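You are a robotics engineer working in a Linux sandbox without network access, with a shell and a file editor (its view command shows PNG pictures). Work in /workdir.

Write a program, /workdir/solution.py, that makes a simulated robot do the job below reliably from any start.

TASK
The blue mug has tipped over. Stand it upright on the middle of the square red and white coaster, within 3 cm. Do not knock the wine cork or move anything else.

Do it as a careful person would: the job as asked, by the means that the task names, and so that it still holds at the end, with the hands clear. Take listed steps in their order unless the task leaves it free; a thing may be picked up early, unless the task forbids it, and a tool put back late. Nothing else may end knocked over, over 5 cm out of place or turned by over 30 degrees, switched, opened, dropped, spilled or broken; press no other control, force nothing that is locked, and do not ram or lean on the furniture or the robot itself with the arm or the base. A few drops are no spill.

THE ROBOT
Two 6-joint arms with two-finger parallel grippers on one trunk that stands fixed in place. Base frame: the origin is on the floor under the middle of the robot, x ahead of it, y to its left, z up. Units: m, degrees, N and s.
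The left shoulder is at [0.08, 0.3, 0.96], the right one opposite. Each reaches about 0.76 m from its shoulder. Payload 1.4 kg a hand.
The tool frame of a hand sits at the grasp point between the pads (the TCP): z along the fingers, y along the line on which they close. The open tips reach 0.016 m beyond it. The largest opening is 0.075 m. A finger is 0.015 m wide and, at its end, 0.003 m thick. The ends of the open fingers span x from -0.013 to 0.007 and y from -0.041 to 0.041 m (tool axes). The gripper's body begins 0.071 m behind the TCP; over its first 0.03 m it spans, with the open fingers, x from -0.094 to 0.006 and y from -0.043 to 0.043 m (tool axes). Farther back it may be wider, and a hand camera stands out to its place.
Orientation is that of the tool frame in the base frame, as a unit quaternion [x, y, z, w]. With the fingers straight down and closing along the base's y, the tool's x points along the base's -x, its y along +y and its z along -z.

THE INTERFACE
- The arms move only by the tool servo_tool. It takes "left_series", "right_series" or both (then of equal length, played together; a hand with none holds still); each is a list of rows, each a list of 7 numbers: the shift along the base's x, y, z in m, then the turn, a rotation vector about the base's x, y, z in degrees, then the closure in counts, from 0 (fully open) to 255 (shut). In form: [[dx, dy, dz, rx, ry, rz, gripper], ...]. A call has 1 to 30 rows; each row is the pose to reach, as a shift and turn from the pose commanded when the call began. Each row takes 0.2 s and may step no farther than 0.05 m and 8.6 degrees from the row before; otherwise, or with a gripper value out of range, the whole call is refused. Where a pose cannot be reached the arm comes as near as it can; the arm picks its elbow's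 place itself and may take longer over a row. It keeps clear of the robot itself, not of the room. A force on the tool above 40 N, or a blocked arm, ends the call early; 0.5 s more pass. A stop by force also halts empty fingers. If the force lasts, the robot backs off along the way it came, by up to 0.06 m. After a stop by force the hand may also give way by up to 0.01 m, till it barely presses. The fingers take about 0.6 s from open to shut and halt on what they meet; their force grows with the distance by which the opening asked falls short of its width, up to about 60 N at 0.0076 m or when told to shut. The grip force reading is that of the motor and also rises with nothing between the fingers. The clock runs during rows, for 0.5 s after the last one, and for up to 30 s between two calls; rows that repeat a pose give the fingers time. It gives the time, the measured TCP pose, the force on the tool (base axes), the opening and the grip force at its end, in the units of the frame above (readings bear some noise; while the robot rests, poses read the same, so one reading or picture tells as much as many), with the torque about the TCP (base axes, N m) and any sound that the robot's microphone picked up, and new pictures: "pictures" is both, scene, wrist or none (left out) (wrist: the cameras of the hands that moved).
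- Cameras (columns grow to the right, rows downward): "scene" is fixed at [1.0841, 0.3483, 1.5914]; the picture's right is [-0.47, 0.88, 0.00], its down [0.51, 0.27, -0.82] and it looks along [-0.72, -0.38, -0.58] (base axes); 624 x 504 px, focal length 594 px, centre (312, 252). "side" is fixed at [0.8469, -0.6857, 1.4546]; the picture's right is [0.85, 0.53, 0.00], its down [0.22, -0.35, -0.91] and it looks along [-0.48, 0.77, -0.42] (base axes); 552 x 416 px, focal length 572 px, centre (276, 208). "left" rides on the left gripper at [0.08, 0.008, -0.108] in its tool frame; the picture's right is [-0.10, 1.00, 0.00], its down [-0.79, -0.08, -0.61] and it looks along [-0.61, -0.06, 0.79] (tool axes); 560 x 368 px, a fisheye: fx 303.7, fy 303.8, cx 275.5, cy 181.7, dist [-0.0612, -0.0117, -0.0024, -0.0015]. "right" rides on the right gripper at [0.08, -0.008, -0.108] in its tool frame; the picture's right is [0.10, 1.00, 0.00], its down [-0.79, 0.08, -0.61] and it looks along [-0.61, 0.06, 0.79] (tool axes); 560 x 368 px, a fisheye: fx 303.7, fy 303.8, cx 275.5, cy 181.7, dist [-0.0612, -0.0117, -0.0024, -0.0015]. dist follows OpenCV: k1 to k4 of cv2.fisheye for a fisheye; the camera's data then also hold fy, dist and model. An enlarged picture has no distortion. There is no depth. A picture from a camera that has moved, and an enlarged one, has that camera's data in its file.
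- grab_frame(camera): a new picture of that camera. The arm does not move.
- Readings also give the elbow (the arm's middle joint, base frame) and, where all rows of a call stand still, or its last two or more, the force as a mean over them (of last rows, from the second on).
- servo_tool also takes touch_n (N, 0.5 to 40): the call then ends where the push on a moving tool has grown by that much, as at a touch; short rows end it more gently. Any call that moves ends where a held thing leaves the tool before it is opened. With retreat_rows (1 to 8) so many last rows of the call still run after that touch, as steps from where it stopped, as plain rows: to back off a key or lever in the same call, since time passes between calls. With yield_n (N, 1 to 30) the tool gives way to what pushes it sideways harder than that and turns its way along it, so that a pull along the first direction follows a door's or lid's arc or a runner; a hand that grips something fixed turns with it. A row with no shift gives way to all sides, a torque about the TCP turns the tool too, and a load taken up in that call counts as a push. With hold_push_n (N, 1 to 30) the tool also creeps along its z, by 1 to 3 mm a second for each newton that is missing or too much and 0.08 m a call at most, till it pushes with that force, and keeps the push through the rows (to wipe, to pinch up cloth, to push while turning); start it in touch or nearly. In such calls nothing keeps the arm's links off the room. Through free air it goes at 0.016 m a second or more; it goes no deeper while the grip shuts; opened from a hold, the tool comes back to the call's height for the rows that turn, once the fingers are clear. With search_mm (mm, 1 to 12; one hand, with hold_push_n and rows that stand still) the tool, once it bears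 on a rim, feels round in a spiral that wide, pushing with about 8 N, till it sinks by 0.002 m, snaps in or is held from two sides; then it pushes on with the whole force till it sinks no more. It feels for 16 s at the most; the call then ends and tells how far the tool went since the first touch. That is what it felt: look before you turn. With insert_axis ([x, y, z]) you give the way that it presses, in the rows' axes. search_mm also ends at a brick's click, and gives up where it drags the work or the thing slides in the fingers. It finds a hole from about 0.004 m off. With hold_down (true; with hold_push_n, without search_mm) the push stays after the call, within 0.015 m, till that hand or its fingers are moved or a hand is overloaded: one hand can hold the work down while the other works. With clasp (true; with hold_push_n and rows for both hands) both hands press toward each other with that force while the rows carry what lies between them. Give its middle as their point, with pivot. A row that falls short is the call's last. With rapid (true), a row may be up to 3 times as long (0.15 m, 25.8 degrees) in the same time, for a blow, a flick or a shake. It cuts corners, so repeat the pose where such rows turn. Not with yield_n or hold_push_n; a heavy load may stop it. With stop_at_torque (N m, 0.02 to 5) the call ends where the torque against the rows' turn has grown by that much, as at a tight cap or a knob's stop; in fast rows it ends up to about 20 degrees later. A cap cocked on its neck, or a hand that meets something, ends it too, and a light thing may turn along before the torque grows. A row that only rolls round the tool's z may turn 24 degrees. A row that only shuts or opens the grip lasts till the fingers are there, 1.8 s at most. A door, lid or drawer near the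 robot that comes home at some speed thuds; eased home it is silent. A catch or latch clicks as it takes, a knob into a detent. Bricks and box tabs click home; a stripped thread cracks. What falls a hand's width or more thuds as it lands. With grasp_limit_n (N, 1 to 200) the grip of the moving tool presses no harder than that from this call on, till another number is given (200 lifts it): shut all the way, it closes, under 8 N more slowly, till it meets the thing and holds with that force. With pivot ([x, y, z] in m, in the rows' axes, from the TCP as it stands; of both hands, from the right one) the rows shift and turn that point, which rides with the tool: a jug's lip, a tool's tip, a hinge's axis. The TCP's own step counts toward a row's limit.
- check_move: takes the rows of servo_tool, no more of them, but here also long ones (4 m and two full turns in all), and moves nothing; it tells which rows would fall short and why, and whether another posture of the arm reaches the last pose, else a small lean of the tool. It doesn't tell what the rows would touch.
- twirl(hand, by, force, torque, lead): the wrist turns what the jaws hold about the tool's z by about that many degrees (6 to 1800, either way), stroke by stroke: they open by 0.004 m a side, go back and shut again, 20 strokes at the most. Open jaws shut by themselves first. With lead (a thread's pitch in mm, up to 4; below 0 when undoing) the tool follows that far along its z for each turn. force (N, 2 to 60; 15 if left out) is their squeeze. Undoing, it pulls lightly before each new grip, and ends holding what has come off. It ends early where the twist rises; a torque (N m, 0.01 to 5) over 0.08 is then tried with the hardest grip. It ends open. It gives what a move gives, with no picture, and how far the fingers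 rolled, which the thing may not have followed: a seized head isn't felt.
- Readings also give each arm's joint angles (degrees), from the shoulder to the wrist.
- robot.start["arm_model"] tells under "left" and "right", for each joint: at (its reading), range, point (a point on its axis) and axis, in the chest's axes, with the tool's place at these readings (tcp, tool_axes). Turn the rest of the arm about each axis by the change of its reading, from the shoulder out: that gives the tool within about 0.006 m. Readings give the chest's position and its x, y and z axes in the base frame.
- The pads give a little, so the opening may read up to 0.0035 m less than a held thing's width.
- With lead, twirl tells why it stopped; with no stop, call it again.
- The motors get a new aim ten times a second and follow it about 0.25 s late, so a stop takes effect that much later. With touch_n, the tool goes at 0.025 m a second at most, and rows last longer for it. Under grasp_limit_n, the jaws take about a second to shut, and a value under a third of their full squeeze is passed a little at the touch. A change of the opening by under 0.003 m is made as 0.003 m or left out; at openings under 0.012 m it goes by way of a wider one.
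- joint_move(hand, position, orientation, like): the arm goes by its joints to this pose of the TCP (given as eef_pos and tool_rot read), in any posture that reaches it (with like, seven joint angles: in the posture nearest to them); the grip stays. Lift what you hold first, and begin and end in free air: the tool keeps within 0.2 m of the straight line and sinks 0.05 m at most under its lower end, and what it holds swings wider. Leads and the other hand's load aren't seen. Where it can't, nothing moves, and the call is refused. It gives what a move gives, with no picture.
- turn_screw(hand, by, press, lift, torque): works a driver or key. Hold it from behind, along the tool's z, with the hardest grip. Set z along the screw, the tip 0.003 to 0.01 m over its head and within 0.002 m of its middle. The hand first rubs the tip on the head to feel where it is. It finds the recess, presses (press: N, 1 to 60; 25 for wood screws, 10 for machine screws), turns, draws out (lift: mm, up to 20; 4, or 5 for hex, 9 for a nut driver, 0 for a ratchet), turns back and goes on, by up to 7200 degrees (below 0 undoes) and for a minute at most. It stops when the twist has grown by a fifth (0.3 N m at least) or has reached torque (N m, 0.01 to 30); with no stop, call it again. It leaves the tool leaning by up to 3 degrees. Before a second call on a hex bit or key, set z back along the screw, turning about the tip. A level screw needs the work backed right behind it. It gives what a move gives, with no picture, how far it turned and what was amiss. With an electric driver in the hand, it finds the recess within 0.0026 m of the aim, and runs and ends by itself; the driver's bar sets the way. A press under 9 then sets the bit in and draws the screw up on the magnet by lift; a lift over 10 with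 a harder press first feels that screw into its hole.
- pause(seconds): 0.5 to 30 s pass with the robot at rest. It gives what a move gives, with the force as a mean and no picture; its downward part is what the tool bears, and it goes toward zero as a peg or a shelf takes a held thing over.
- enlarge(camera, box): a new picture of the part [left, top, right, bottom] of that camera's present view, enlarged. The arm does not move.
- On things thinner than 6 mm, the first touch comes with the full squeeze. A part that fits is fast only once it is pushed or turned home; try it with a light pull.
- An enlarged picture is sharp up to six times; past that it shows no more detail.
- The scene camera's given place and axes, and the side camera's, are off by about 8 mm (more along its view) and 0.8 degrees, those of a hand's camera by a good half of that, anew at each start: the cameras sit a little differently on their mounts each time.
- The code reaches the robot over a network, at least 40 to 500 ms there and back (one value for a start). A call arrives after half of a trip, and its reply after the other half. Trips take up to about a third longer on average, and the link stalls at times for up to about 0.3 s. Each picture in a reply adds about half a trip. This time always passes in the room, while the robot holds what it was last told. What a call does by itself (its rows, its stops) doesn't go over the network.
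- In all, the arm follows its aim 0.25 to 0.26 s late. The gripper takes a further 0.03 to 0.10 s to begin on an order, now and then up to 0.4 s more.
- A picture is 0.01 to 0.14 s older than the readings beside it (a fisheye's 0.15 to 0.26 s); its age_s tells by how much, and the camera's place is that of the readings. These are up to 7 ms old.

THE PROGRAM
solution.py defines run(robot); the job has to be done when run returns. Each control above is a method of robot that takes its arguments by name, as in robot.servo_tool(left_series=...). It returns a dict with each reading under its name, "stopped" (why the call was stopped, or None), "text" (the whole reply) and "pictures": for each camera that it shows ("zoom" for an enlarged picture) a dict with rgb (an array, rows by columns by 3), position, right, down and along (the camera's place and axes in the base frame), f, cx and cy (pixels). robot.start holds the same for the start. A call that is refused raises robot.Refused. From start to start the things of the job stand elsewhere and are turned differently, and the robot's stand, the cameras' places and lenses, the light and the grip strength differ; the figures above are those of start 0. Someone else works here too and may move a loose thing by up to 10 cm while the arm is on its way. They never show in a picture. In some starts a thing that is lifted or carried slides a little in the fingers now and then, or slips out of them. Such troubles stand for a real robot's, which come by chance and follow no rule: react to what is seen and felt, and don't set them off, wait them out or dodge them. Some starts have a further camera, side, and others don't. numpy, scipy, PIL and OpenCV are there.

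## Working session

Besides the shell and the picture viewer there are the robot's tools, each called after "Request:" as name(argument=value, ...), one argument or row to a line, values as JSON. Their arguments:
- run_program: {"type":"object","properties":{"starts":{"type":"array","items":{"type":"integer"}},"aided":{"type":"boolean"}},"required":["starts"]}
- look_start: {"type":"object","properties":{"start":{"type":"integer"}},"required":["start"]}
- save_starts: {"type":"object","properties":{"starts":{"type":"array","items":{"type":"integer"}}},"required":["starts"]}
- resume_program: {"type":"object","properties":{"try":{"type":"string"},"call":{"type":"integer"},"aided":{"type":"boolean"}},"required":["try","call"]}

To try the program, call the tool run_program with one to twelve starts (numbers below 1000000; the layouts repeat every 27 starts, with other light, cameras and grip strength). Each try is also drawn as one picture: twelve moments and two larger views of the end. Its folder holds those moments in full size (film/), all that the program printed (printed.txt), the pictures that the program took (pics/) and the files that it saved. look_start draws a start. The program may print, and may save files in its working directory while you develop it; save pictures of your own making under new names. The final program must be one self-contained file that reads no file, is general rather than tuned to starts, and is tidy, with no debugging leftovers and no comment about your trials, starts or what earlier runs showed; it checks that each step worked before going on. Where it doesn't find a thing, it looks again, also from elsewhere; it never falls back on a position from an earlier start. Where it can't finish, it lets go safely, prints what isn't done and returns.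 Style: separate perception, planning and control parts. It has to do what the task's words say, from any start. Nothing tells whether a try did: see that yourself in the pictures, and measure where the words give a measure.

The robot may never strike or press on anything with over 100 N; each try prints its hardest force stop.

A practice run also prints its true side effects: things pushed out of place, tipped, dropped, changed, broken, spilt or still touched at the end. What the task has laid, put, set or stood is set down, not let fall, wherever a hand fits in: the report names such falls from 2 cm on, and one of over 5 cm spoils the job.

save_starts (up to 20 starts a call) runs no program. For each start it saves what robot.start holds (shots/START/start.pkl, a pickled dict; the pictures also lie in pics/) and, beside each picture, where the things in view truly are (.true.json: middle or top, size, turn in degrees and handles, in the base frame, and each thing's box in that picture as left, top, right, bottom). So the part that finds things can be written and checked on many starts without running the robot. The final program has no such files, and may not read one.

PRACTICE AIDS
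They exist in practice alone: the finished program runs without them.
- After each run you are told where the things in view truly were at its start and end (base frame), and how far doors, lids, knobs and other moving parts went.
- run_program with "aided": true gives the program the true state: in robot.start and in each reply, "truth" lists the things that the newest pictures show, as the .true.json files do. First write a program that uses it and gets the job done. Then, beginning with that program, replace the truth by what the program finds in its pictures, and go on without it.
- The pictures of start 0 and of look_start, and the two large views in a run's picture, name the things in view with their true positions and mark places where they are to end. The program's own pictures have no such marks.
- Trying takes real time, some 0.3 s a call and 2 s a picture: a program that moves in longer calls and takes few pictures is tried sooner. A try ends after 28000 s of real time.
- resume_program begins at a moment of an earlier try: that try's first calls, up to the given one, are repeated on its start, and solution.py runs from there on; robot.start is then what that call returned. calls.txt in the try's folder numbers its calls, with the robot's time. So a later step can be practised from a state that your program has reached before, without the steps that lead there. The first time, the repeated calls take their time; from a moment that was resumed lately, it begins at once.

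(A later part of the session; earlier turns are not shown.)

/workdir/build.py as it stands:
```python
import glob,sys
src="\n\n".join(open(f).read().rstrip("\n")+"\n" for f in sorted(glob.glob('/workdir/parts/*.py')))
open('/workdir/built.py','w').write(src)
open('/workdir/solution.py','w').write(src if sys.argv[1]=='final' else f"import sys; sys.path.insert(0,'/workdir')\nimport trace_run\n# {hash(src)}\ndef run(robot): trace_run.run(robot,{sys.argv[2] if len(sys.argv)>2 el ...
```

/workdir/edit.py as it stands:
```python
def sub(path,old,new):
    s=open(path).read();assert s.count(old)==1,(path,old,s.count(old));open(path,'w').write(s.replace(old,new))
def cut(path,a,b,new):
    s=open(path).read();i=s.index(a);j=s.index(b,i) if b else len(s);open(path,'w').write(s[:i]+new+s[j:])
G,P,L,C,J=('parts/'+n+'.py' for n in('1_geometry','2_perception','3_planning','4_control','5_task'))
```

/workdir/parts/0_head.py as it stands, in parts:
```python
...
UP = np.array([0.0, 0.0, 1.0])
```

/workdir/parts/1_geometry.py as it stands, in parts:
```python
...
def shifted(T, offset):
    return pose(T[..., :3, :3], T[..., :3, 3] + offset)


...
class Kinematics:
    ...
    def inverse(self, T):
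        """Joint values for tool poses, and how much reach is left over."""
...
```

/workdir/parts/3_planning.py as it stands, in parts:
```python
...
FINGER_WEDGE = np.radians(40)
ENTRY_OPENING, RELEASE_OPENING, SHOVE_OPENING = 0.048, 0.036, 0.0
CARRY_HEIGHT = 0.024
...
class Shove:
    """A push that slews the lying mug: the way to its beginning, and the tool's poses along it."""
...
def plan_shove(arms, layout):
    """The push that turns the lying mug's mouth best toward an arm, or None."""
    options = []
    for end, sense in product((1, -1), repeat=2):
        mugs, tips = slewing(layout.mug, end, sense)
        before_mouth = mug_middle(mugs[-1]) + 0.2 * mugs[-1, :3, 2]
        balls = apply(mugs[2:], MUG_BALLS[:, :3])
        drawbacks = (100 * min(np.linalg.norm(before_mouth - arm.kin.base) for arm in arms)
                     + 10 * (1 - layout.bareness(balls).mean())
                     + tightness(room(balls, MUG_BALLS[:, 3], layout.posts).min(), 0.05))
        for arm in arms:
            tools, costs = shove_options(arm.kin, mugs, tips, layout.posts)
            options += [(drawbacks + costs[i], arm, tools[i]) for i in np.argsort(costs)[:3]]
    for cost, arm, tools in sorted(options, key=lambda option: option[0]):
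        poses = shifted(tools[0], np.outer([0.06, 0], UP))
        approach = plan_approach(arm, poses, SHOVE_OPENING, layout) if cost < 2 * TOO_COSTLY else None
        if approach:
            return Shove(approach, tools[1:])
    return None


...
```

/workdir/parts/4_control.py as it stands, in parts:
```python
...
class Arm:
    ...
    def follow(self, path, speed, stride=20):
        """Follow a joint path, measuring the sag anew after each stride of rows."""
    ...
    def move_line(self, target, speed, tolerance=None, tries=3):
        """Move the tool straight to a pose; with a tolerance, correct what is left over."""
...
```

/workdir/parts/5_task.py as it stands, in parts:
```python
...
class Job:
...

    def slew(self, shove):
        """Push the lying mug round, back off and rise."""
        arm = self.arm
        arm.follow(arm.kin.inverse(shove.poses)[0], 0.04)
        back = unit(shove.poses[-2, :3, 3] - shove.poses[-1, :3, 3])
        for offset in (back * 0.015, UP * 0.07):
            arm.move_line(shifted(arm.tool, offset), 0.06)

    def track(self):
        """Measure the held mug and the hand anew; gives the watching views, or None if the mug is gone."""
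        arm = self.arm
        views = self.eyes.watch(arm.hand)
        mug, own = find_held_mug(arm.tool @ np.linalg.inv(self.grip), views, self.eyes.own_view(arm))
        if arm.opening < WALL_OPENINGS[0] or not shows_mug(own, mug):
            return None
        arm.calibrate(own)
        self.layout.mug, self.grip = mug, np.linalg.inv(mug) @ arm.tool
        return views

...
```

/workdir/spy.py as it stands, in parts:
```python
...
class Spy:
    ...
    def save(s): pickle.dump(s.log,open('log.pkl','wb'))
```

View /workdir/v/a.png

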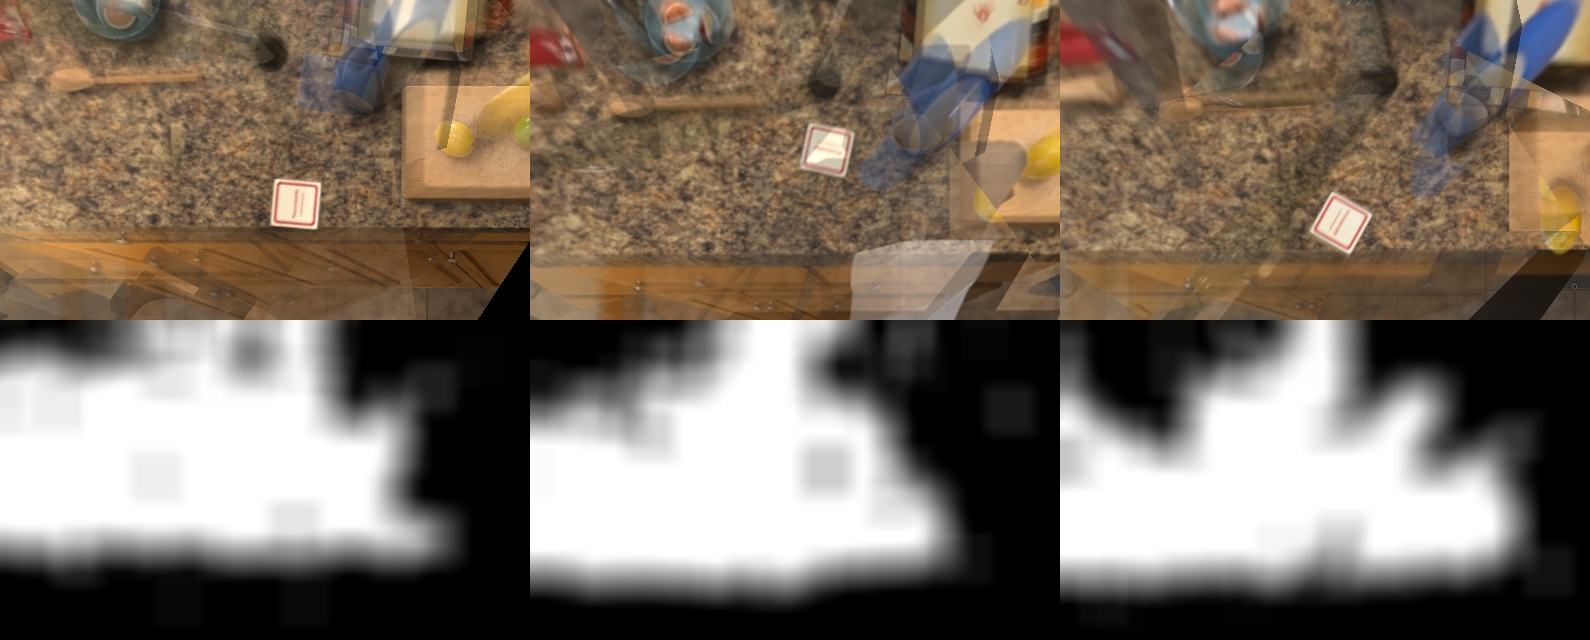

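```bash
cd /workdir && python3 build.py trace resumed=True && cat solution.py tr.sh
```

```text
import sys; sys.path.insert(0,'/workdir')
import trace_run
# 5853416046635000841
def run(robot): trace_run.run(robot,resumed=True)
#!/bin/bash
# compact trace: tr.sh run start
sed -E 's/ cerr \[[^]]*\]//; s/t0 //; s/, /,/g; s/ views//; s/np.float64//g; s/true //; s/ room / r/; s/ depth / d/; s/ open / o/; s/ bias / b/; s/ err / e/' runs/$1_start$2/trace.txt | grep -v -E '^(carry|set_down|reach True|pick_up True|convey True)' 
```

Request:
resume_program(
  try="028_start67",
  call=67,
  aided=true,
)

```text
start 67: the program ran to its end; ended at 516 s after 300 calls; force stops 0; side effects: none; picture: runs/029_start67/film.png
truly, at the start (base frame, m): mug middle [0.618, -0.093, 0.931], turned -8.0 degrees; coaster middle [0.619, 0.064, 0.901], turned 78.0 degrees; wine cork middle [0.6, 0.277, 0.919], turned -15.0 degrees; lemon middle [0.562, -0.31, 0.95], turned -112.0 degrees; wooden board middle [0.57, -0.37, 0.911], turned -90.0 degrees; lime middle [0.577, -0.45, 0.945], turned -62.0 degrees; serving drawer middle [0.626, -0.185, 0.761], slid to 0.0 (shut 0.0, open 0.4); bar drawer middle [0.626, 0.5, 0.762], slid to 0.0 (shut 0.0, open 0.4); wooden spoon middle [0.702, 0.35, 0.908], turned 92.0 degrees
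truly, at the end (base frame, m): mug middle [0.653, -0.119, 0.931], turned 49.0 degrees; coaster middle [0.619, 0.064, 0.901], turned 78.0 degrees; wine cork middle [0.6, 0.277, 0.919], turned -15.0 degrees; lemon middle [0.562, -0.31, 0.95], turned -112.0 degrees; wooden board middle [0.57, -0.37, 0.911], turned -90.0 degrees; lime middle [0.577, -0.45, 0.945], turned -62.0 degrees
truly, parts that move: serving drawer slides from 0 (shut) to 400 (open) mm: 0 at the start, 0 to 0 on the way, 0 at the end; bar drawer slides from 0 (shut) to 400 (open) mm: 0 at the start, 0 to 0 on the way, 0 at the end; corkscrew worm turns from 0 (shut) to 90 (open) degrees: -0 at the start, -0 to -0 on the way, -0 at the end; corkscrew lever turns from 0 (shut) to 130 (open) degrees: 0 at the start, 0 to 0 on the way, 0 at the end
['stopped', 'text', 'time', 'left_eef_pos', 'left_tool_rot', 'left_contact_force', 'left_moment', 'left_opening', 'left_gripper_force', 'left_joint angles', 'left_elbow', 'right_eef_pos', 'right_tool_rot', 'right_contact_force', 'right_moment', 'right_opening', 'right_gripper_force', 'right_joint angles', 'right_elbow', "left joints allow a turn about the tool's z of", 'chest position', 'chest axes', 'truth', 'pictures', 'arm_model']
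   reach failed t0 #26 true [606, -101] h1 tilt89
   reach failed t0 #50 true [606, -101] h1 tilt89
   reach failed t0 #74 true [606, -101] h1 tilt89
   reach failed t0 #98 true [606, -101] h1 tilt89
   reach failed t0 #122 true [606, -101] h1 tilt89
   reach failed t0 #146 true [606, -101] h1 tilt89
   reach failed t0 #170 true [606, -101] h1 tilt89
   reach failed t0 #194 true [606, -101] h1 tilt89
   reach failed t0 #218 true [606, -101] h1 tilt89
   reach failed t0 #242 true [606, -101] h1 tilt89
   reach failed t0 #266 true [606, -101] h1 tilt89
   reach failed t0 #290 true [606, -101] h1 tilt89
Not done: the mug does not stand upright.
RESULT axis [-13, -165] worst 165 tilt 89 surveys 13
```

```bash
cd /workdir && ./tr.sh 029 67 | head -20; sed -n 67,100p runs/029_start67/calls.txt | cut -c1-200; ls runs/029_start67/pics | grep png | head -30
```

```text
survey True #8 [606,-101] h1 tilt89 e[1,1,-2] [0,1,0]
    steady ['scene','side','left','right'] corks [[600,276]] [600,277] bottles [[-2,-2]]
pinch None
sight True #21 [606,-101] h1 tilt89 e[1,1,-2] [0,0,0] b[-5,0,-1,1,2,3] o0.0/44N r231/126
sight False #26 [606,-101] h1 tilt89 e[1,1,-2] [0,0,0] b[-5,0,-1,1,2,3] o0.0/45N r227/126
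reach False #26 [606,-101] h1 tilt89 e[1,1,-2] [0,0,0] b[-5,0,-1,1,2,3] o0.0/45N r227/126
let_go None t131 #27 [606,-101] h1 tilt89 e[1,1,-2] [0,0,0]
survey True #32 [606,-101] h1 tilt89 e[1,1,-2] [0,1,0]
    steady ['scene','side','left','right'] corks [[600,276]] [600,277] bottles [[-2,-2]]
pinch None
sight True #45 [606,-101] h1 tilt89 e[1,1,-2] [0,0,0] b[-5,-1,-1,1,2,2] o0.0/42N r231/126
sight False #50 [606,-101] h1 tilt89 e[1,1,-2] [0,0,0] b[-5,-1,-1,1,2,2] o0.0/42N r227/126
reach False #50 [606,-101] h1 tilt89 e[1,1,-2] [0,0,0] b[-5,-1,-1,1,2,2] o0.0/42N r227/126
let_go None t164 #51 [606,-101] h1 tilt89 e[1,1,-2] [0,0,0]
survey True #56 [606,-101] h1 tilt89 e[1,1,-2] [0,1,0]
    steady ['scene','side','left','right'] corks [[600,276]] [600,277] bottles [[-2,-2]]
pinch None
sight True #69 [606,-101] h1 tilt89 e[1,1,-2] [0,0,0] b[-5,0,-1,1,2,2] o0.0/43N r231/126
sight False #74 [606,-101] h1 tilt89 e[1,1,-2] [0,0,0] b[-5,0,-1,1,2,2] o0.0/43N r227/126
reach False #74 [606,-101] h1 tilt89 e[1,1,-2] [0,0,0] b[-5,0,-1,1,2,2] o0.0/43N r227/126
67 85.4 s servo_tool
68 85.6 s grab_frame
69 86.1 s grab_frame
70 86.6 s grab_frame
71 87.1 s grab_frame
72 90.6 s servo_tool
73 94.0 s servo_tool
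74 97.4 s servo_tool
75 101.1 s servo_tool
76 101.4 s grab_frame
77 101.9 s grab_frame
78 102.4 s grab_frame
79 103.0 s grab_frame
80 111.4 s servo_tool
81 111.8 s grab_frame
82 112.3 s grab_frame
83 112.7 s grab_frame
84 115.6 s servo_tool
85 116.2 s grab_frame
86 116.7 s grab_frame
87 117.1 s grab_frame
88 120.4 s servo_tool
89 120.7 s grab_frame
90 121.3 s grab_frame
91 121.7 s grab_frame
92 123.4 s grab_frame
93 126.0 s servo_tool
94 126.4 s grab_frame
95 126.9 s grab_frame
96 127.3 s grab_frame
97 129.2 s grab_frame
98 131.0 s servo_tool
99 135.8 s servo_tool
100 136.2 s grab_frame
082_scene.png
083_side.png
084_left.png
085_right.png
092_scene.png
093_side.png
094_left.png
095_right.png
098_scene.png
099_side.png
100_left.png
102_scene.png
103_side.png
104_left.png
106_scene.png
107_side.png
108_left.png
109_right.png
111_scene.png
112_side.png
113_left.png
114_right.png
118_scene.png
119_side.png
120_left.png
121_right.png
124_scene.png
125_side.png
126_left.png
128_scene.png
```

```bash
cd /workdir && python3 - <<'E'
from PIL import Image
d='runs/029_start67/pics/'
n=['109_right','114_right','113_left','111_scene']
o=Image.new('RGB',(1200,880))
for i,k in enumerate(n):o.paste(Image.open(d+k+'.png'),((i%2)*570,(i//2)*372))
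o.save('v/a.png')
E
```

```text
(no output)
```

View /workdir/v/a.png

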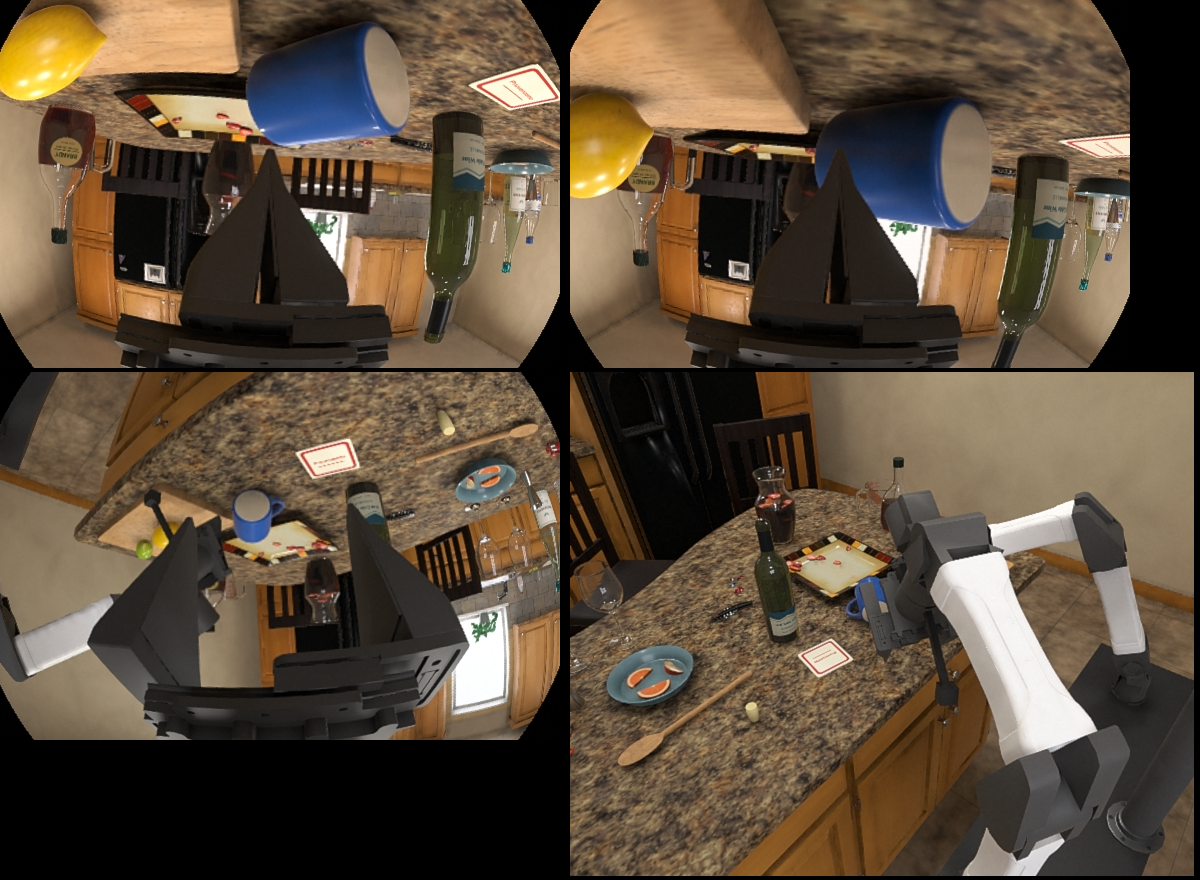

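```bash
cd /workdir && python3 - <<'E'
from edit import *
sub(L,'np.outer([0.06, 0], UP)','np.outer([0.08, 0.06], UP)')
sub(L,'Shove(approach, tools[1:])','Shove(approach, tools)')
sub(L,'0.048, 0.036, 0.0','0.048, 0.036, 0.003')
cut(J,'    def slew(self','    def track(','''    def slew(self, shove):
        """Lower the fingers beside the lying mug, push it round, back off and rise."""
        arm = self.arm
        if arm.move_line(shove.poses[0], 0.05, 0.004):
            arm.follow(arm.kin.inverse(shove.poses[1:])[0], 0.04)
            arm.move_line(shifted(arm.tool, shove.poses[-2, :3, 3] - shove.poses[-1, :3, 3]), 0.06)
        arm.move_line(shifted(arm.tool, UP * 0.07), 0.08)

''')
E
python3 build.py trace resumed=True
```

```text
(no output)
```

Request:
resume_program(
  try="028_start67",
  call=67,
  aided=true,
)

```text
start 67: the program ran to its end; ended at 653 s after 450 calls; force stops 0; side effects: none; picture: runs/030_start67/film.png
truly, at the start (base frame, m): mug middle [0.618, -0.093, 0.931], turned -8.0 degrees; coaster middle [0.619, 0.064, 0.901], turned 78.0 degrees; wine cork middle [0.6, 0.277, 0.919], turned -15.0 degrees; lemon middle [0.562, -0.31, 0.95], turned -112.0 degrees; wooden board middle [0.57, -0.37, 0.911], turned -90.0 degrees; lime middle [0.577, -0.45, 0.945], turned -62.0 degrees; serving drawer middle [0.626, -0.185, 0.761], slid to 0.0 (shut 0.0, open 0.4); bar drawer middle [0.626, 0.5, 0.762], slid to 0.0 (shut 0.0, open 0.4); wooden spoon middle [0.702, 0.35, 0.908], turned 92.0 degrees
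truly, at the end (base frame, m): mug middle [0.637, 0.068, 0.949], turned 37.0 degrees; coaster middle [0.619, 0.064, 0.901], turned 77.0 degrees; wine cork middle [0.6, 0.277, 0.919], turned -15.0 degrees; lemon middle [0.562, -0.31, 0.95], turned -112.0 degrees; wooden board middle [0.57, -0.37, 0.911], turned -90.0 degrees
truly, parts that move: serving drawer slides from 0 (shut) to 400 (open) mm: 0 at the start, 0 to 0 on the way, 0 at the end; bar drawer slides from 0 (shut) to 400 (open) mm: 0 at the start, 0 to 0 on the way, 0 at the end; corkscrew worm turns from 0 (shut) to 90 (open) degrees: -0 at the start, -0 to -0 on the way, -0 at the end; corkscrew lever turns from 0 (shut) to 130 (open) degrees: 0 at the start, 0 to 0 on the way, 0 at the end
['stopped', 'text', 'time', 'left_eef_pos', 'left_tool_rot', 'left_contact_force', 'left_moment', 'left_opening', 'left_gripper_force', 'left_joint angles', 'left_elbow', 'right_eef_pos', 'right_tool_rot', 'right_contact_force', 'right_moment', 'right_opening', 'right_gripper_force', 'right_joint angles', 'right_elbow', "left joints allow a turn about the tool's z of", 'chest position', 'chest axes', 'truth', 'pictures', 'arm_model']
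   convey failed t0 #255 true [564, 24] h16 tilt2
The mug stands on the middle of the coaster.
RESULT axis [3, -7] worst 18 tilt 0 surveys 9
```

Request:
resume_program(
  try="028_start66",
  call=62,
  aided=true,
)

```text
start 66: the program ran to its end; ended at 937 s after 610 calls; force stops 0; side effects: none; picture: runs/031_start66/film.png
truly, at the start (base frame, m): mug middle [0.668, -0.043, 0.931], turned -8.0 degrees; coaster middle [0.506, 0.069, 0.901], turned -5.0 degrees; wine cork middle [0.594, 0.31, 0.919], turned 94.0 degrees; wooden board middle [0.62, -0.32, 0.911], turned -90.0 degrees; lemon middle [0.612, -0.26, 0.95], turned -112.0 degrees; lime middle [0.627, -0.4, 0.945], turned -62.0 degrees; serving drawer middle [0.676, -0.135, 0.761], slid to 0.0 (shut 0.0, open 0.4); wooden spoon middle [0.752, 0.4, 0.908], turned 92.0 degrees; bar drawer middle [0.676, 0.55, 0.762], slid to 0.0 (shut 0.0, open 0.4)
truly, at the end (base frame, m): mug middle [0.774, 0.012, 0.931], turned -3.0 degrees; coaster middle [0.506, 0.069, 0.901], turned -5.0 degrees; wine cork middle [0.594, 0.31, 0.919], turned 94.0 degrees; lemon middle [0.588, -0.266, 0.95], turned -107.0 degrees; wooden board middle [0.611, -0.324, 0.911], turned -88.0 degrees
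truly, parts that move: serving drawer slides from 0 (shut) to 400 (open) mm: 0 at the start, 0 to 0 on the way, 0 at the end; bar drawer slides from 0 (shut) to 400 (open) mm: 0 at the start, 0 to 0 on the way, 0 at the end; corkscrew worm turns from 0 (shut) to 90 (open) degrees: -0 at the start, -0 to -0 on the way, -0 at the end; corkscrew lever turns from 0 (shut) to 130 (open) degrees: 0 at the start, 0 to 0 on the way, 0 at the end
['stopped', 'text', 'time', 'left_eef_pos', 'left_tool_rot', 'left_contact_force', 'left_moment', 'left_opening', 'left_gripper_force', 'left_joint angles', 'left_elbow', 'right_eef_pos', 'right_tool_rot', 'right_contact_force', 'right_moment', 'right_opening', 'right_gripper_force', 'right_joint angles', 'right_elbow', "left joints allow a turn about the tool's z of", 'chest position', 'chest axes', 'truth', 'pictures', 'arm_model']
   reach failed t0 #119 true [759, 61] h1 tilt89
   reach failed t0 #171 true [758, 60] h1 tilt89
   reach failed t0 #223 true [758, 60] h1 tilt89
   !! MOVED lemon [0.611, -0.26, 0.95] -112.0 0 -> [0.601, -0.265, 0.952] -110.0 12 call 224 tcp [0.319, 0.1711, 1.1518]
   !! MOVED lemon [0.601, -0.265, 0.952] -110.0 12 -> [0.593, -0.264, 0.95] -108.0 25 call 225 tcp [0.319, 0.1711, 1.1518]
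   reach failed t0 #277 true [758, 60] h1 tilt89
   !! MOVED lemon [0.593, -0.264, 0.95] -108.0 25 -> [0.59, -0.266, 0.952] -107.0 25 call 278 tcp [0.3188, 0.1713, 1.1519]
   reach failed t0 #330 true [758, 60] h1 tilt89
   reach failed t0 #383 true [758, 60] h1 tilt89
   reach failed t0 #437 true [758, 60] h1 tilt89
   reach failed t0 #489 true [758, 60] h1 tilt89
   reach failed t0 #543 true [758, 60] h1 tilt89
   reach failed t0 #597 true [759, 60] h1 tilt89
Not done: the mug does not stand upright.
RESULT axis [253, -9] worst 270 tilt 89 surveys 13
```

Request:
resume_program(
  try="028_start73",
  call=74,
  aided=true,
)

```text
start 73: the program crashed; ended at 67 s after 4 calls; force stops 0; side effects: none; picture: runs/032_start73/film.png
truly, at the start (base frame, m): mug middle [0.618, -0.143, 0.931], turned -8.0 degrees; coaster middle [0.468, 0.1, 0.901], turned 150.0 degrees; wine cork middle [0.442, 0.2, 0.919], turned -37.0 degrees; lemon middle [0.562, -0.36, 0.95], turned -112.0 degrees; wooden board middle [0.57, -0.42, 0.911], turned -90.0 degrees; lime middle [0.577, -0.5, 0.945], turned -62.0 degrees; serving drawer middle [0.626, -0.236, 0.761], slid to 0.0 (shut 0.0, open 0.4); bar drawer middle [0.626, 0.45, 0.762], slid to 0.0 (shut 0.0, open 0.4); wooden spoon middle [0.702, 0.3, 0.908], turned 92.0 degrees
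truly, at the end (base frame, m): mug middle [0.685, -0.138, 0.931], turned 46.0 degrees; coaster middle [0.468, 0.1, 0.901], turned 150.0 degrees; wine cork middle [0.442, 0.2, 0.919], turned -37.0 degrees; red wine bottle middle [0.754, 0.02, 1.049], turned -102.0 degrees; lemon middle [0.562, -0.36, 0.95], turned -112.0 degrees; corkscrew worm middle [0.919, 0.064, 0.907], turned to -0.0 degrees (shut 0.0, open 90.0); wooden spoon middle [0.702, 0.3, 0.908], turned 92.0 degrees; corkscrew middle [0.927, 0.044, 0.907], turned -96.0 degrees; serving drawer middle [0.626, -0.236, 0.761], slid to 0.0 (shut 0.0, open 0.4); corkscrew lever middle [0.941, 0.067, 0.91], turned to 0.0 degrees (shut 0.0, open 130.0); apple wedge middle [0.85, 0.26, 0.911], turned 0.0 degrees; square platter middle [0.865, -0.272, 0.914], turned -95.0 degrees; strawberry slice middle [0.936, -0.181, 0.917], turned -153.0 degrees
truly, parts that move: serving drawer slides from 0 (shut) to 400 (open) mm: 0 at the start, 0 to 0 on the way, 0 at the end; bar drawer slides from 0 (shut) to 400 (open) mm: 0 at the start, 0 to 0 on the way, 0 at the end; corkscrew worm turns from 0 (shut) to 90 (open) degrees: -0 at the start, -0 to -0 on the way, -0 at the end; corkscrew lever turns from 0 (shut) to 130 (open) degrees: 0 at the start, 0 to 0 on the way, 0 at the end
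['stopped', 'text', 'time', 'left_eef_pos', 'left_tool_rot', 'left_contact_force', 'left_moment', 'left_opening', 'left_gripper_force', 'left_joint angles', 'left_elbow', 'right_eef_pos', 'right_tool_rot', 'right_contact_force', 'right_moment', 'right_opening', 'right_gripper_force', 'right_joint angles', 'right_elbow', "left joints allow a turn about the tool's z of", 'chest position', 'chest axes', 'truth', 'pictures', 'arm_model']
Traceback (most recent call last):
  File "solution.py", line 4, in run
    def run(robot): trace_run.run(robot,resumed=True)
                    ~~~~~~~~~~~~~^^^^^^^^^^^^^^^^^^^^
  File "/workdir/trace_run.py", line 23, in run
    o=np.array(robot.T['wooden board']['centre'][:2])-[0.57,-0.37]
               ~~~~~~~^^^^^^^^^^^^^^^^
KeyError: 'wooden board'
```

```bash
cd /workdir && ./tr.sh 030 67 | grep -v -E '^(    steady|sight True)' | head -70; echo; ./tr.sh 031 66 | head -60
```

```text
survey True #8 [606,-101] h1 tilt89 e[1,1,-2] [0,1,0]
pinch None
slew None t141 #30 [662,-56] h1 tilt89 e[-29,-29,-2] [-17,34,0] b[-5,-4,-1,1,2,3] o3.1/0N r159/94
let_go None t143 #31 [662,-56] h1 tilt89 e[-29,-29,-2] [-17,34,0]
survey True #36 [662,-56] h1 tilt89 e[0,-3,-2] [0,0,-1]
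pinch ('right',True,[12,33,79],'lean',(60.0))
track #68 [669,-53] h2 tilt84 e[-1,-3,-1] [-1,-1,-2] b[3,-1,-2,-1,0,1] o9.0/49N r156/93 d24
track #73 [672,-53] h2 tilt81 e[-1,-2,-1] [-1,-1,-2] b[3,0,-4,-1,0,1] o7.6/41N r155/93 d25
track #78 [676,-51] h33 tilt81 e[-1,-3,0] [-1,-1,1] b[3,2,-3,-1,0,1] o7.6/40N r154/89 d25
track #83 [610,-54] h21 tilt56 e[2,-4,-1] [-1,-1,-2] b[4,-1,-4,-1,-1,0] o7.6/39N r150/118 d24
track #88 [537,-62] h22 tilt30 e[-1,0,0] [1,-1,-1] b[-3,0,-3,1,0,0] o7.6/40N r190/146 d23
track #93 [493,-78] h22 tilt1 e[0,1,0] [1,0,-4] b[-3,2,-6,0,0,0] o7.4/40N r232/187 d23
track #98 [494,-78] h3 tilt1 e[0,1,0] [1,0,-4] b[-3,2,-5,0,0,0] o7.4/39N r233/187 d24
let_go None t223 #100 [492,-77] h0 tilerr [0,-1,5] [1,-1,-2]
survey True #105 [492,-77] h0 tilt0 e[1,1,1] [1,0,-5]
pinch ('left',True,[-31,-16,77],'lean',(50.0))
track #137 [495,-80] h11 tilt7 e[0,1,0] [1,-1,-3] b[2,8,-5,3,0,-4] o8.7/58N r252/187 d30
track #142 [496,-81] h25 tilt6 e[0,1,1] [0,0,-4] b[2,8,-5,3,0,-5] o8.5/58N r252/186 d29
track #147 [495,-81] h0 tilt7 e[0,1,0] [1,-1,-4] b[2,8,-5,2,0,-5] o8.5/58N r252/187 d29
let_go None t287 #149 [494,-82] h0 tilerr [-3,6,5] [-6,-3,0]
survey True #155 [494,-82] h0 tilt0 e[1,2,1] [1,0,-4]
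pinch ('left',True,[-31,-16,77],'lean',(50.0))
track #186 [486,-77] h11 tilt2 e[0,2,0] [-5,-1,-4] b[4,8,-5,2,1,-4] o9.1/58N r252/190 d29
track #191 [497,-89] h11 tilt4 e[0,2,1] [1,0,-2] b[3,8,-5,2,0,-4] o6.3/58N r253/190 d14
track #196 [495,-87] h21 tilt4 e[1,2,0] [1,0,-3] b[2,9,-4,2,0,-4] o6.3/58N r255/191 d14
track #201 [494,-87] h0 tilt3 e[0,2,1] [1,0,-3] b[3,9,-5,2,0,-4] o6.3/58N r255/191 d14
let_go None t356 #203 [494,-86] h0 tilerr [-1,3,3] [-3,-2,-2]
survey True #208 [494,-86] h0 tilt0 e[1,1,1] [1,0,-3]
pinch ('left',True,[-31,-16,77],'lean',(50.0))
track #240 [486,-85] h10 tilt3 e[0,1,1] [0,-1,-2] b[5,7,-4,2,1,-2] o9.2/58N r251/196 d29
track #245 [488,-87] h23 tilt3 e[0,1,0] [1,0,-2] b[5,7,-4,2,1,-2] o9.2/58N r254/195 d28
track #250 [509,-30] h12 tilt7 e[0,0,0] [1,-1,-2] b[2,4,-4,2,1,-3] o8.4/57N r209/148 d28
track #255 [564,24] h16 tilt2 e[-1,0,1] [-2,0,0] b[0,3,-1,2,1,-3] o5.0/58N r148/81 d4
convey False #255 [564,24] h16 tilt2 e[-1,0,1] [-2,0,0] b[0,3,-1,2,1,-3] o5.0/58N r148/81 d4
track #260 [560,27] h1 tilt1 e[-1,-1,1] [-2,-1,-2] b[0,4,-2,3,2,-3] o5.0/58N r149/84 d5
let_go None t427 #262 [561,24] h0 tilt2 e[-2,2,2] [-3,0,-2]
survey True #268 [561,24] h0 tilt2 e[0,1,1] [0,0,-2]
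pinch ('left',True,[-31,-16,77],'lean',(50.0))
track #306 [554,20] h14 tilt3 e[0,0,1] [1,0,-1] b[3,5,-1,2,2,-3] o9.5/56N r151/91 d32
track #311 [554,27] h0 tilt4 e[0,0,1] [-7,0,-1] b[3,7,-1,2,1,-3] o9.4/54N r148/91 d31
let_go None t492 #313 [557,20] h0 tilt2 e[-3,5,3] [-5,0,2]
survey True #319 [557,20] h0 tilt2 e[0,-1,1] [1,0,-2]
pinch ('left',True,[-26,-23,77],'lean',(50.0))
track #363 [546,22] h11 tilt1 e[0,0,0] [1,0,-2] b[4,5,-2,2,1,0] o10.9/58N r158/100 d30
track #368 [547,23] h25 tilt1 e[0,-1,0] [-1,0,-2] b[5,4,-2,2,1,0] o10.9/58N r157/99 d31
track #373 [545,23] h0 tilt1 e[1,-1,2] [-1,0,-3] b[5,3,-2,2,1,0] o10.8/58N r157/101 d31
let_go None t568 #375 [546,21] h0 tilt2 e[1,1,2] [-1,1,-3]
survey True #380 [546,21] h0 tilt2 e[1,0,1] [1,0,-3]
pinch ('left',True,[-31,-16,77],'lean',(50.0))
track #418 [536,21] h12 tilt2 e[0,0,2] [1,1,-2] b[4,5,-1,2,1,-3] o9.7/57N r156/109 d28
track #423 [536,21] h22 tilt1 e[0,0,1] [1,0,-2] b[4,4,-1,1,1,-3] o9.7/57N r157/109 d28
track #428 [541,89] h12 tilt2 e[0,-1,1] [0,0,-2] b[1,1,-1,1,2,-4] o9.7/57N r149/108 d28
track #433 [630,51] h31 tilt5 e[-1,0,1] [0,0,-1] b[2,6,-3,1,1,-2] o8.8/52N r75/37 d27
track #438 [622,54] h1 tilt7 e[0,-1,1] [0,0,0] b[2,6,-3,1,1,-1] o8.8/52N r84/47 d27
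let_go None t644 #440 [622,57] h1 tilerr [-4,1,5] [-7,-1,5]
survey True #446 [622,57] h1 tilt0 e[0,1,2] [0,-1,-2]

survey True #9 [687,-67] h1 tilt89 e[7,1,-1] [0,0,1]
    steady ['scene','side','left','right'] corks [[600,312]] [594,310] bottles [[8,0]]
pinch None
sight True #22 [687,-67] h1 tilt89 e[8,0,-1] [0,0,0] b[-3,-9,15,0,-2,1] o2.4/0N r233/102
sight True #28 [687,-67] h1 tilt89 e[8,0,-1] [0,0,0] b[-4,-15,17,0,-2,2] o2.4/0N r227/102
sight True #34 [687,-67] h1 tilt89 e[8,0,-1] [0,0,0] b[0,-12,16,0,-3,2] o2.4/0N r222/102
slew None t137 #38 [700,3] h1 tilt89 e[11,-44,-1] [-17,34,1] b[0,-12,16,0,-3,2] o2.4/0N r188/70
let_go None t140 #39 [700,3] h1 tilt89 e[11,-44,-1] [-17,34,1]
survey True #45 [700,3] h1 tilt89 e[7,-1,-1] [0,0,0]
    steady ['scene','side','left','right'] corks [[600,312]] [594,310] bottles [[8,0]]
pinch None
sight True #58 [700,3] h1 tilt89 e[8,-1,-1] [0,0,0] b[-6,-9,15,-1,-2,1] o2.8/0N r148/70
sight True #64 [700,3] h1 tilt89 e[8,-1,-1] [1,0,0] b[-6,-8,15,-1,-2,2] o2.8/0N r138/70
slew None t182 #68 [759,61] h1 tilt89 e[-18,-48,-1] [-18,38,1] b[-6,-8,15,-1,-2,2] o2.8/0N r77/24
let_go None t183 #69 [759,61] h1 tilt89 e[-18,-48,-1] [-18,38,1]
survey True #75 [759,61] h1 tilt89 e[8,-2,-1] [1,0,0]
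    steady ['scene','side','left','right'] corks [[600,312]] [594,310] bottles [[8,4]]
pinch ('right',True,[-7,35,82],'lean',(65.0))
sight True #89 [759,61] h1 tilt89 e[9,-2,-1] [1,0,0] b[-20,4,16,0,-1,1] o47.9/0N r165/24
sight True #95 [759,61] h1 tilt89 e[8,-2,-1] [1,0,0] b[-20,-1,12,1,-1,0] o47.9/0N r141/24
sight True #101 [759,61] h1 tilt89 e[8,-2,-1] [1,0,0] b[-20,0,11,1,-1,0] o47.9/0N r134/24
sight True #107 [760,61] h1 tilt89 e[8,-2,-1] [1,0,0] b[-24,-1,9,2,-1,1] o47.9/0N r102/24
sight True #113 [760,61] h1 tilt89 e[7,-1,0] [1,0,0] b[-24,-3,8,2,-1,2] o47.9/0N r105/24
sight True #119 [759,61] h1 tilt89 e[8,-1,0] [1,-1,-1] b[-27,-3,9,2,-1,1] o47.9/0N r105/24
reach False #119 [759,61] h1 tilt89 e[8,-1,0] [1,-1,-1] b[-27,-3,9,2,-1,1] o47.9/0N r105/24
let_go None t251 #121 [759,61] h1 tilt89 e[8,-1,0] [1,-1,-1]
survey True #127 [759,61] h1 tilt89 e[8,-2,-1] [1,0,0]
    steady ['scene','side','left','right'] corks [[604,312]] [594,310] bottles [[4,-4]]
pinch ('right',True,[-7,35,82],'lean',(65.0))
sight True #142 [759,61] h1 tilt89 e[8,-1,-1] [1,0,0] b[-22,3,16,0,-1,1] o47.9/0N r168/24
sight True #148 [759,61] h1 tilt89 e[8,-1,-1] [1,0,0] b[-21,-1,12,0,-1,0] o47.9/0N r140/24
sight True #153 [759,61] h1 tilt89 e[8,-1,-1] [1,1,0] b[-21,-2,11,1,-1,0] o47.9/0N r137/24
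sight True #159 [759,61] h1 tilt89 e[8,-1,-1] [1,0,0] b[-27,1,8,2,0,1] o47.9/0N r101/24
sight True #165 [758,60] h1 tilt89 e[7,-1,0] [1,-1,0] b[-28,1,9,2,0,1] o47.9/0N r105/23
sight True #171 [758,60] h1 tilt89 e[8,-1,0] [1,-1,0] b[-28,1,9,2,0,1] o47.9/0N r106/23
reach False #171 [758,60] h1 tilt89 e[8,-1,0] [1,-1,0] b[-28,1,9,2,0,1] o47.9/0N r106/23
let_go None t324 #173 [758,60] h1 tilt89 e[8,-1,0] [1,-1,0]
survey True #179 [758,60] h1 tilt89 e[8,-1,-1] [1,0,0]
    steady ['scene','side','left','right'] corks [[600,308]] [594,310] bottles [[8,0]]
pinch ('right',True,[-7,35,82],'lean',(65.0))
sight True #194 [758,60] h1 tilt89 e[8,-1,-1] [1,-1,0] b[-22,3,16,0,-1,1] o47.9/0N r167/23
sight True #200 [758,60] h1 tilt89 e[8,-1,-1] [1,0,0] b[-21,-2,12,0,-1,0] o47.9/0N r141/23
sight True #205 [758,60] h1 tilt89 e[8,-1,-1] [1,0,0] b[-22,-2,12,0,-1,0] o47.9/0N r138/23
sight True #211 [758,60] h1 tilt89 e[8,-1,-1] [1,0,0] b[-28,0,9,2,0,1] o47.9/0N r104/23
sight True #217 [758,60] h1 tilt89 e[8,-1,-1] [1,0,0] b[-27,0,9,2,0,2] o47.9/0N r108/23
sight True #223 [758,60] h1 tilt89 e[8,-1,-1] [1,0,0] b[-27,-2,9,2,0,2] o47.9/0N r109/23
reach False #223 [758,60] h1 tilt89 e[8,-1,-1] [1,0,0] b[-27,-2,9,2,0,2] o47.9/0N r109/23
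let_go None t398 #225 [758,60] h1 tilt89 e[8,-1,-1] [1,0,0]
survey True #232 [758,60] h1 tilt89 e[8,-2,-1] [1,0,0]
    steady ['scene','side','left','right'] corks [[604,308]] [594,310] bottles [[4,-4]]
pinch ('right',True,[-7,35,82],'lean',(65.0))
sight True #247 [758,60] h1 tilt89 e[8,-2,-1] [1,0,0] b[-22,2,15,0,-1,1] o47.9/0N r167/23
sight True #253 [758,60] h1 tilt89 e[8,-2,-1] [1,0,0] b[-22,-3,12,0,-1,0] o47.9/0N r142/23
sight True #259 [758,60] h1 tilt89 e[8,-2,-1] [1,0,0] b[-22,-3,11,1,-1,0] o47.9/0N r135/23
sight True #265 [758,60] h1 tilt89 e[8,-2,-1] [1,0,0] b[-27,-1,9,2,0,1] o47.9/0N r103/23
sight True #271 [758,60] h1 tilt89 e[8,-2,-1] [1,0,0] b[-26,-1,9,2,0,1] o47.9/0N r108/23
sight True #277 [758,60] h1 tilt89 e[8,-2,-1] [1,0,0] b[-26,-2,9,2,0,2] o47.9/0N r109/23
reach False #277 [758,60] h1 tilt89 e[8,-2,-1] [1,0,0] b[-26,-2,9,2,0,2] o47.9/0N r109/23
let_go None t473 #279 [758,60] h1 tilt89 e[8,-2,-1] [1,0,0]
survey True #286 [758,60] h1 tilt89 e[8,-2,-1] [1,0,0]
```

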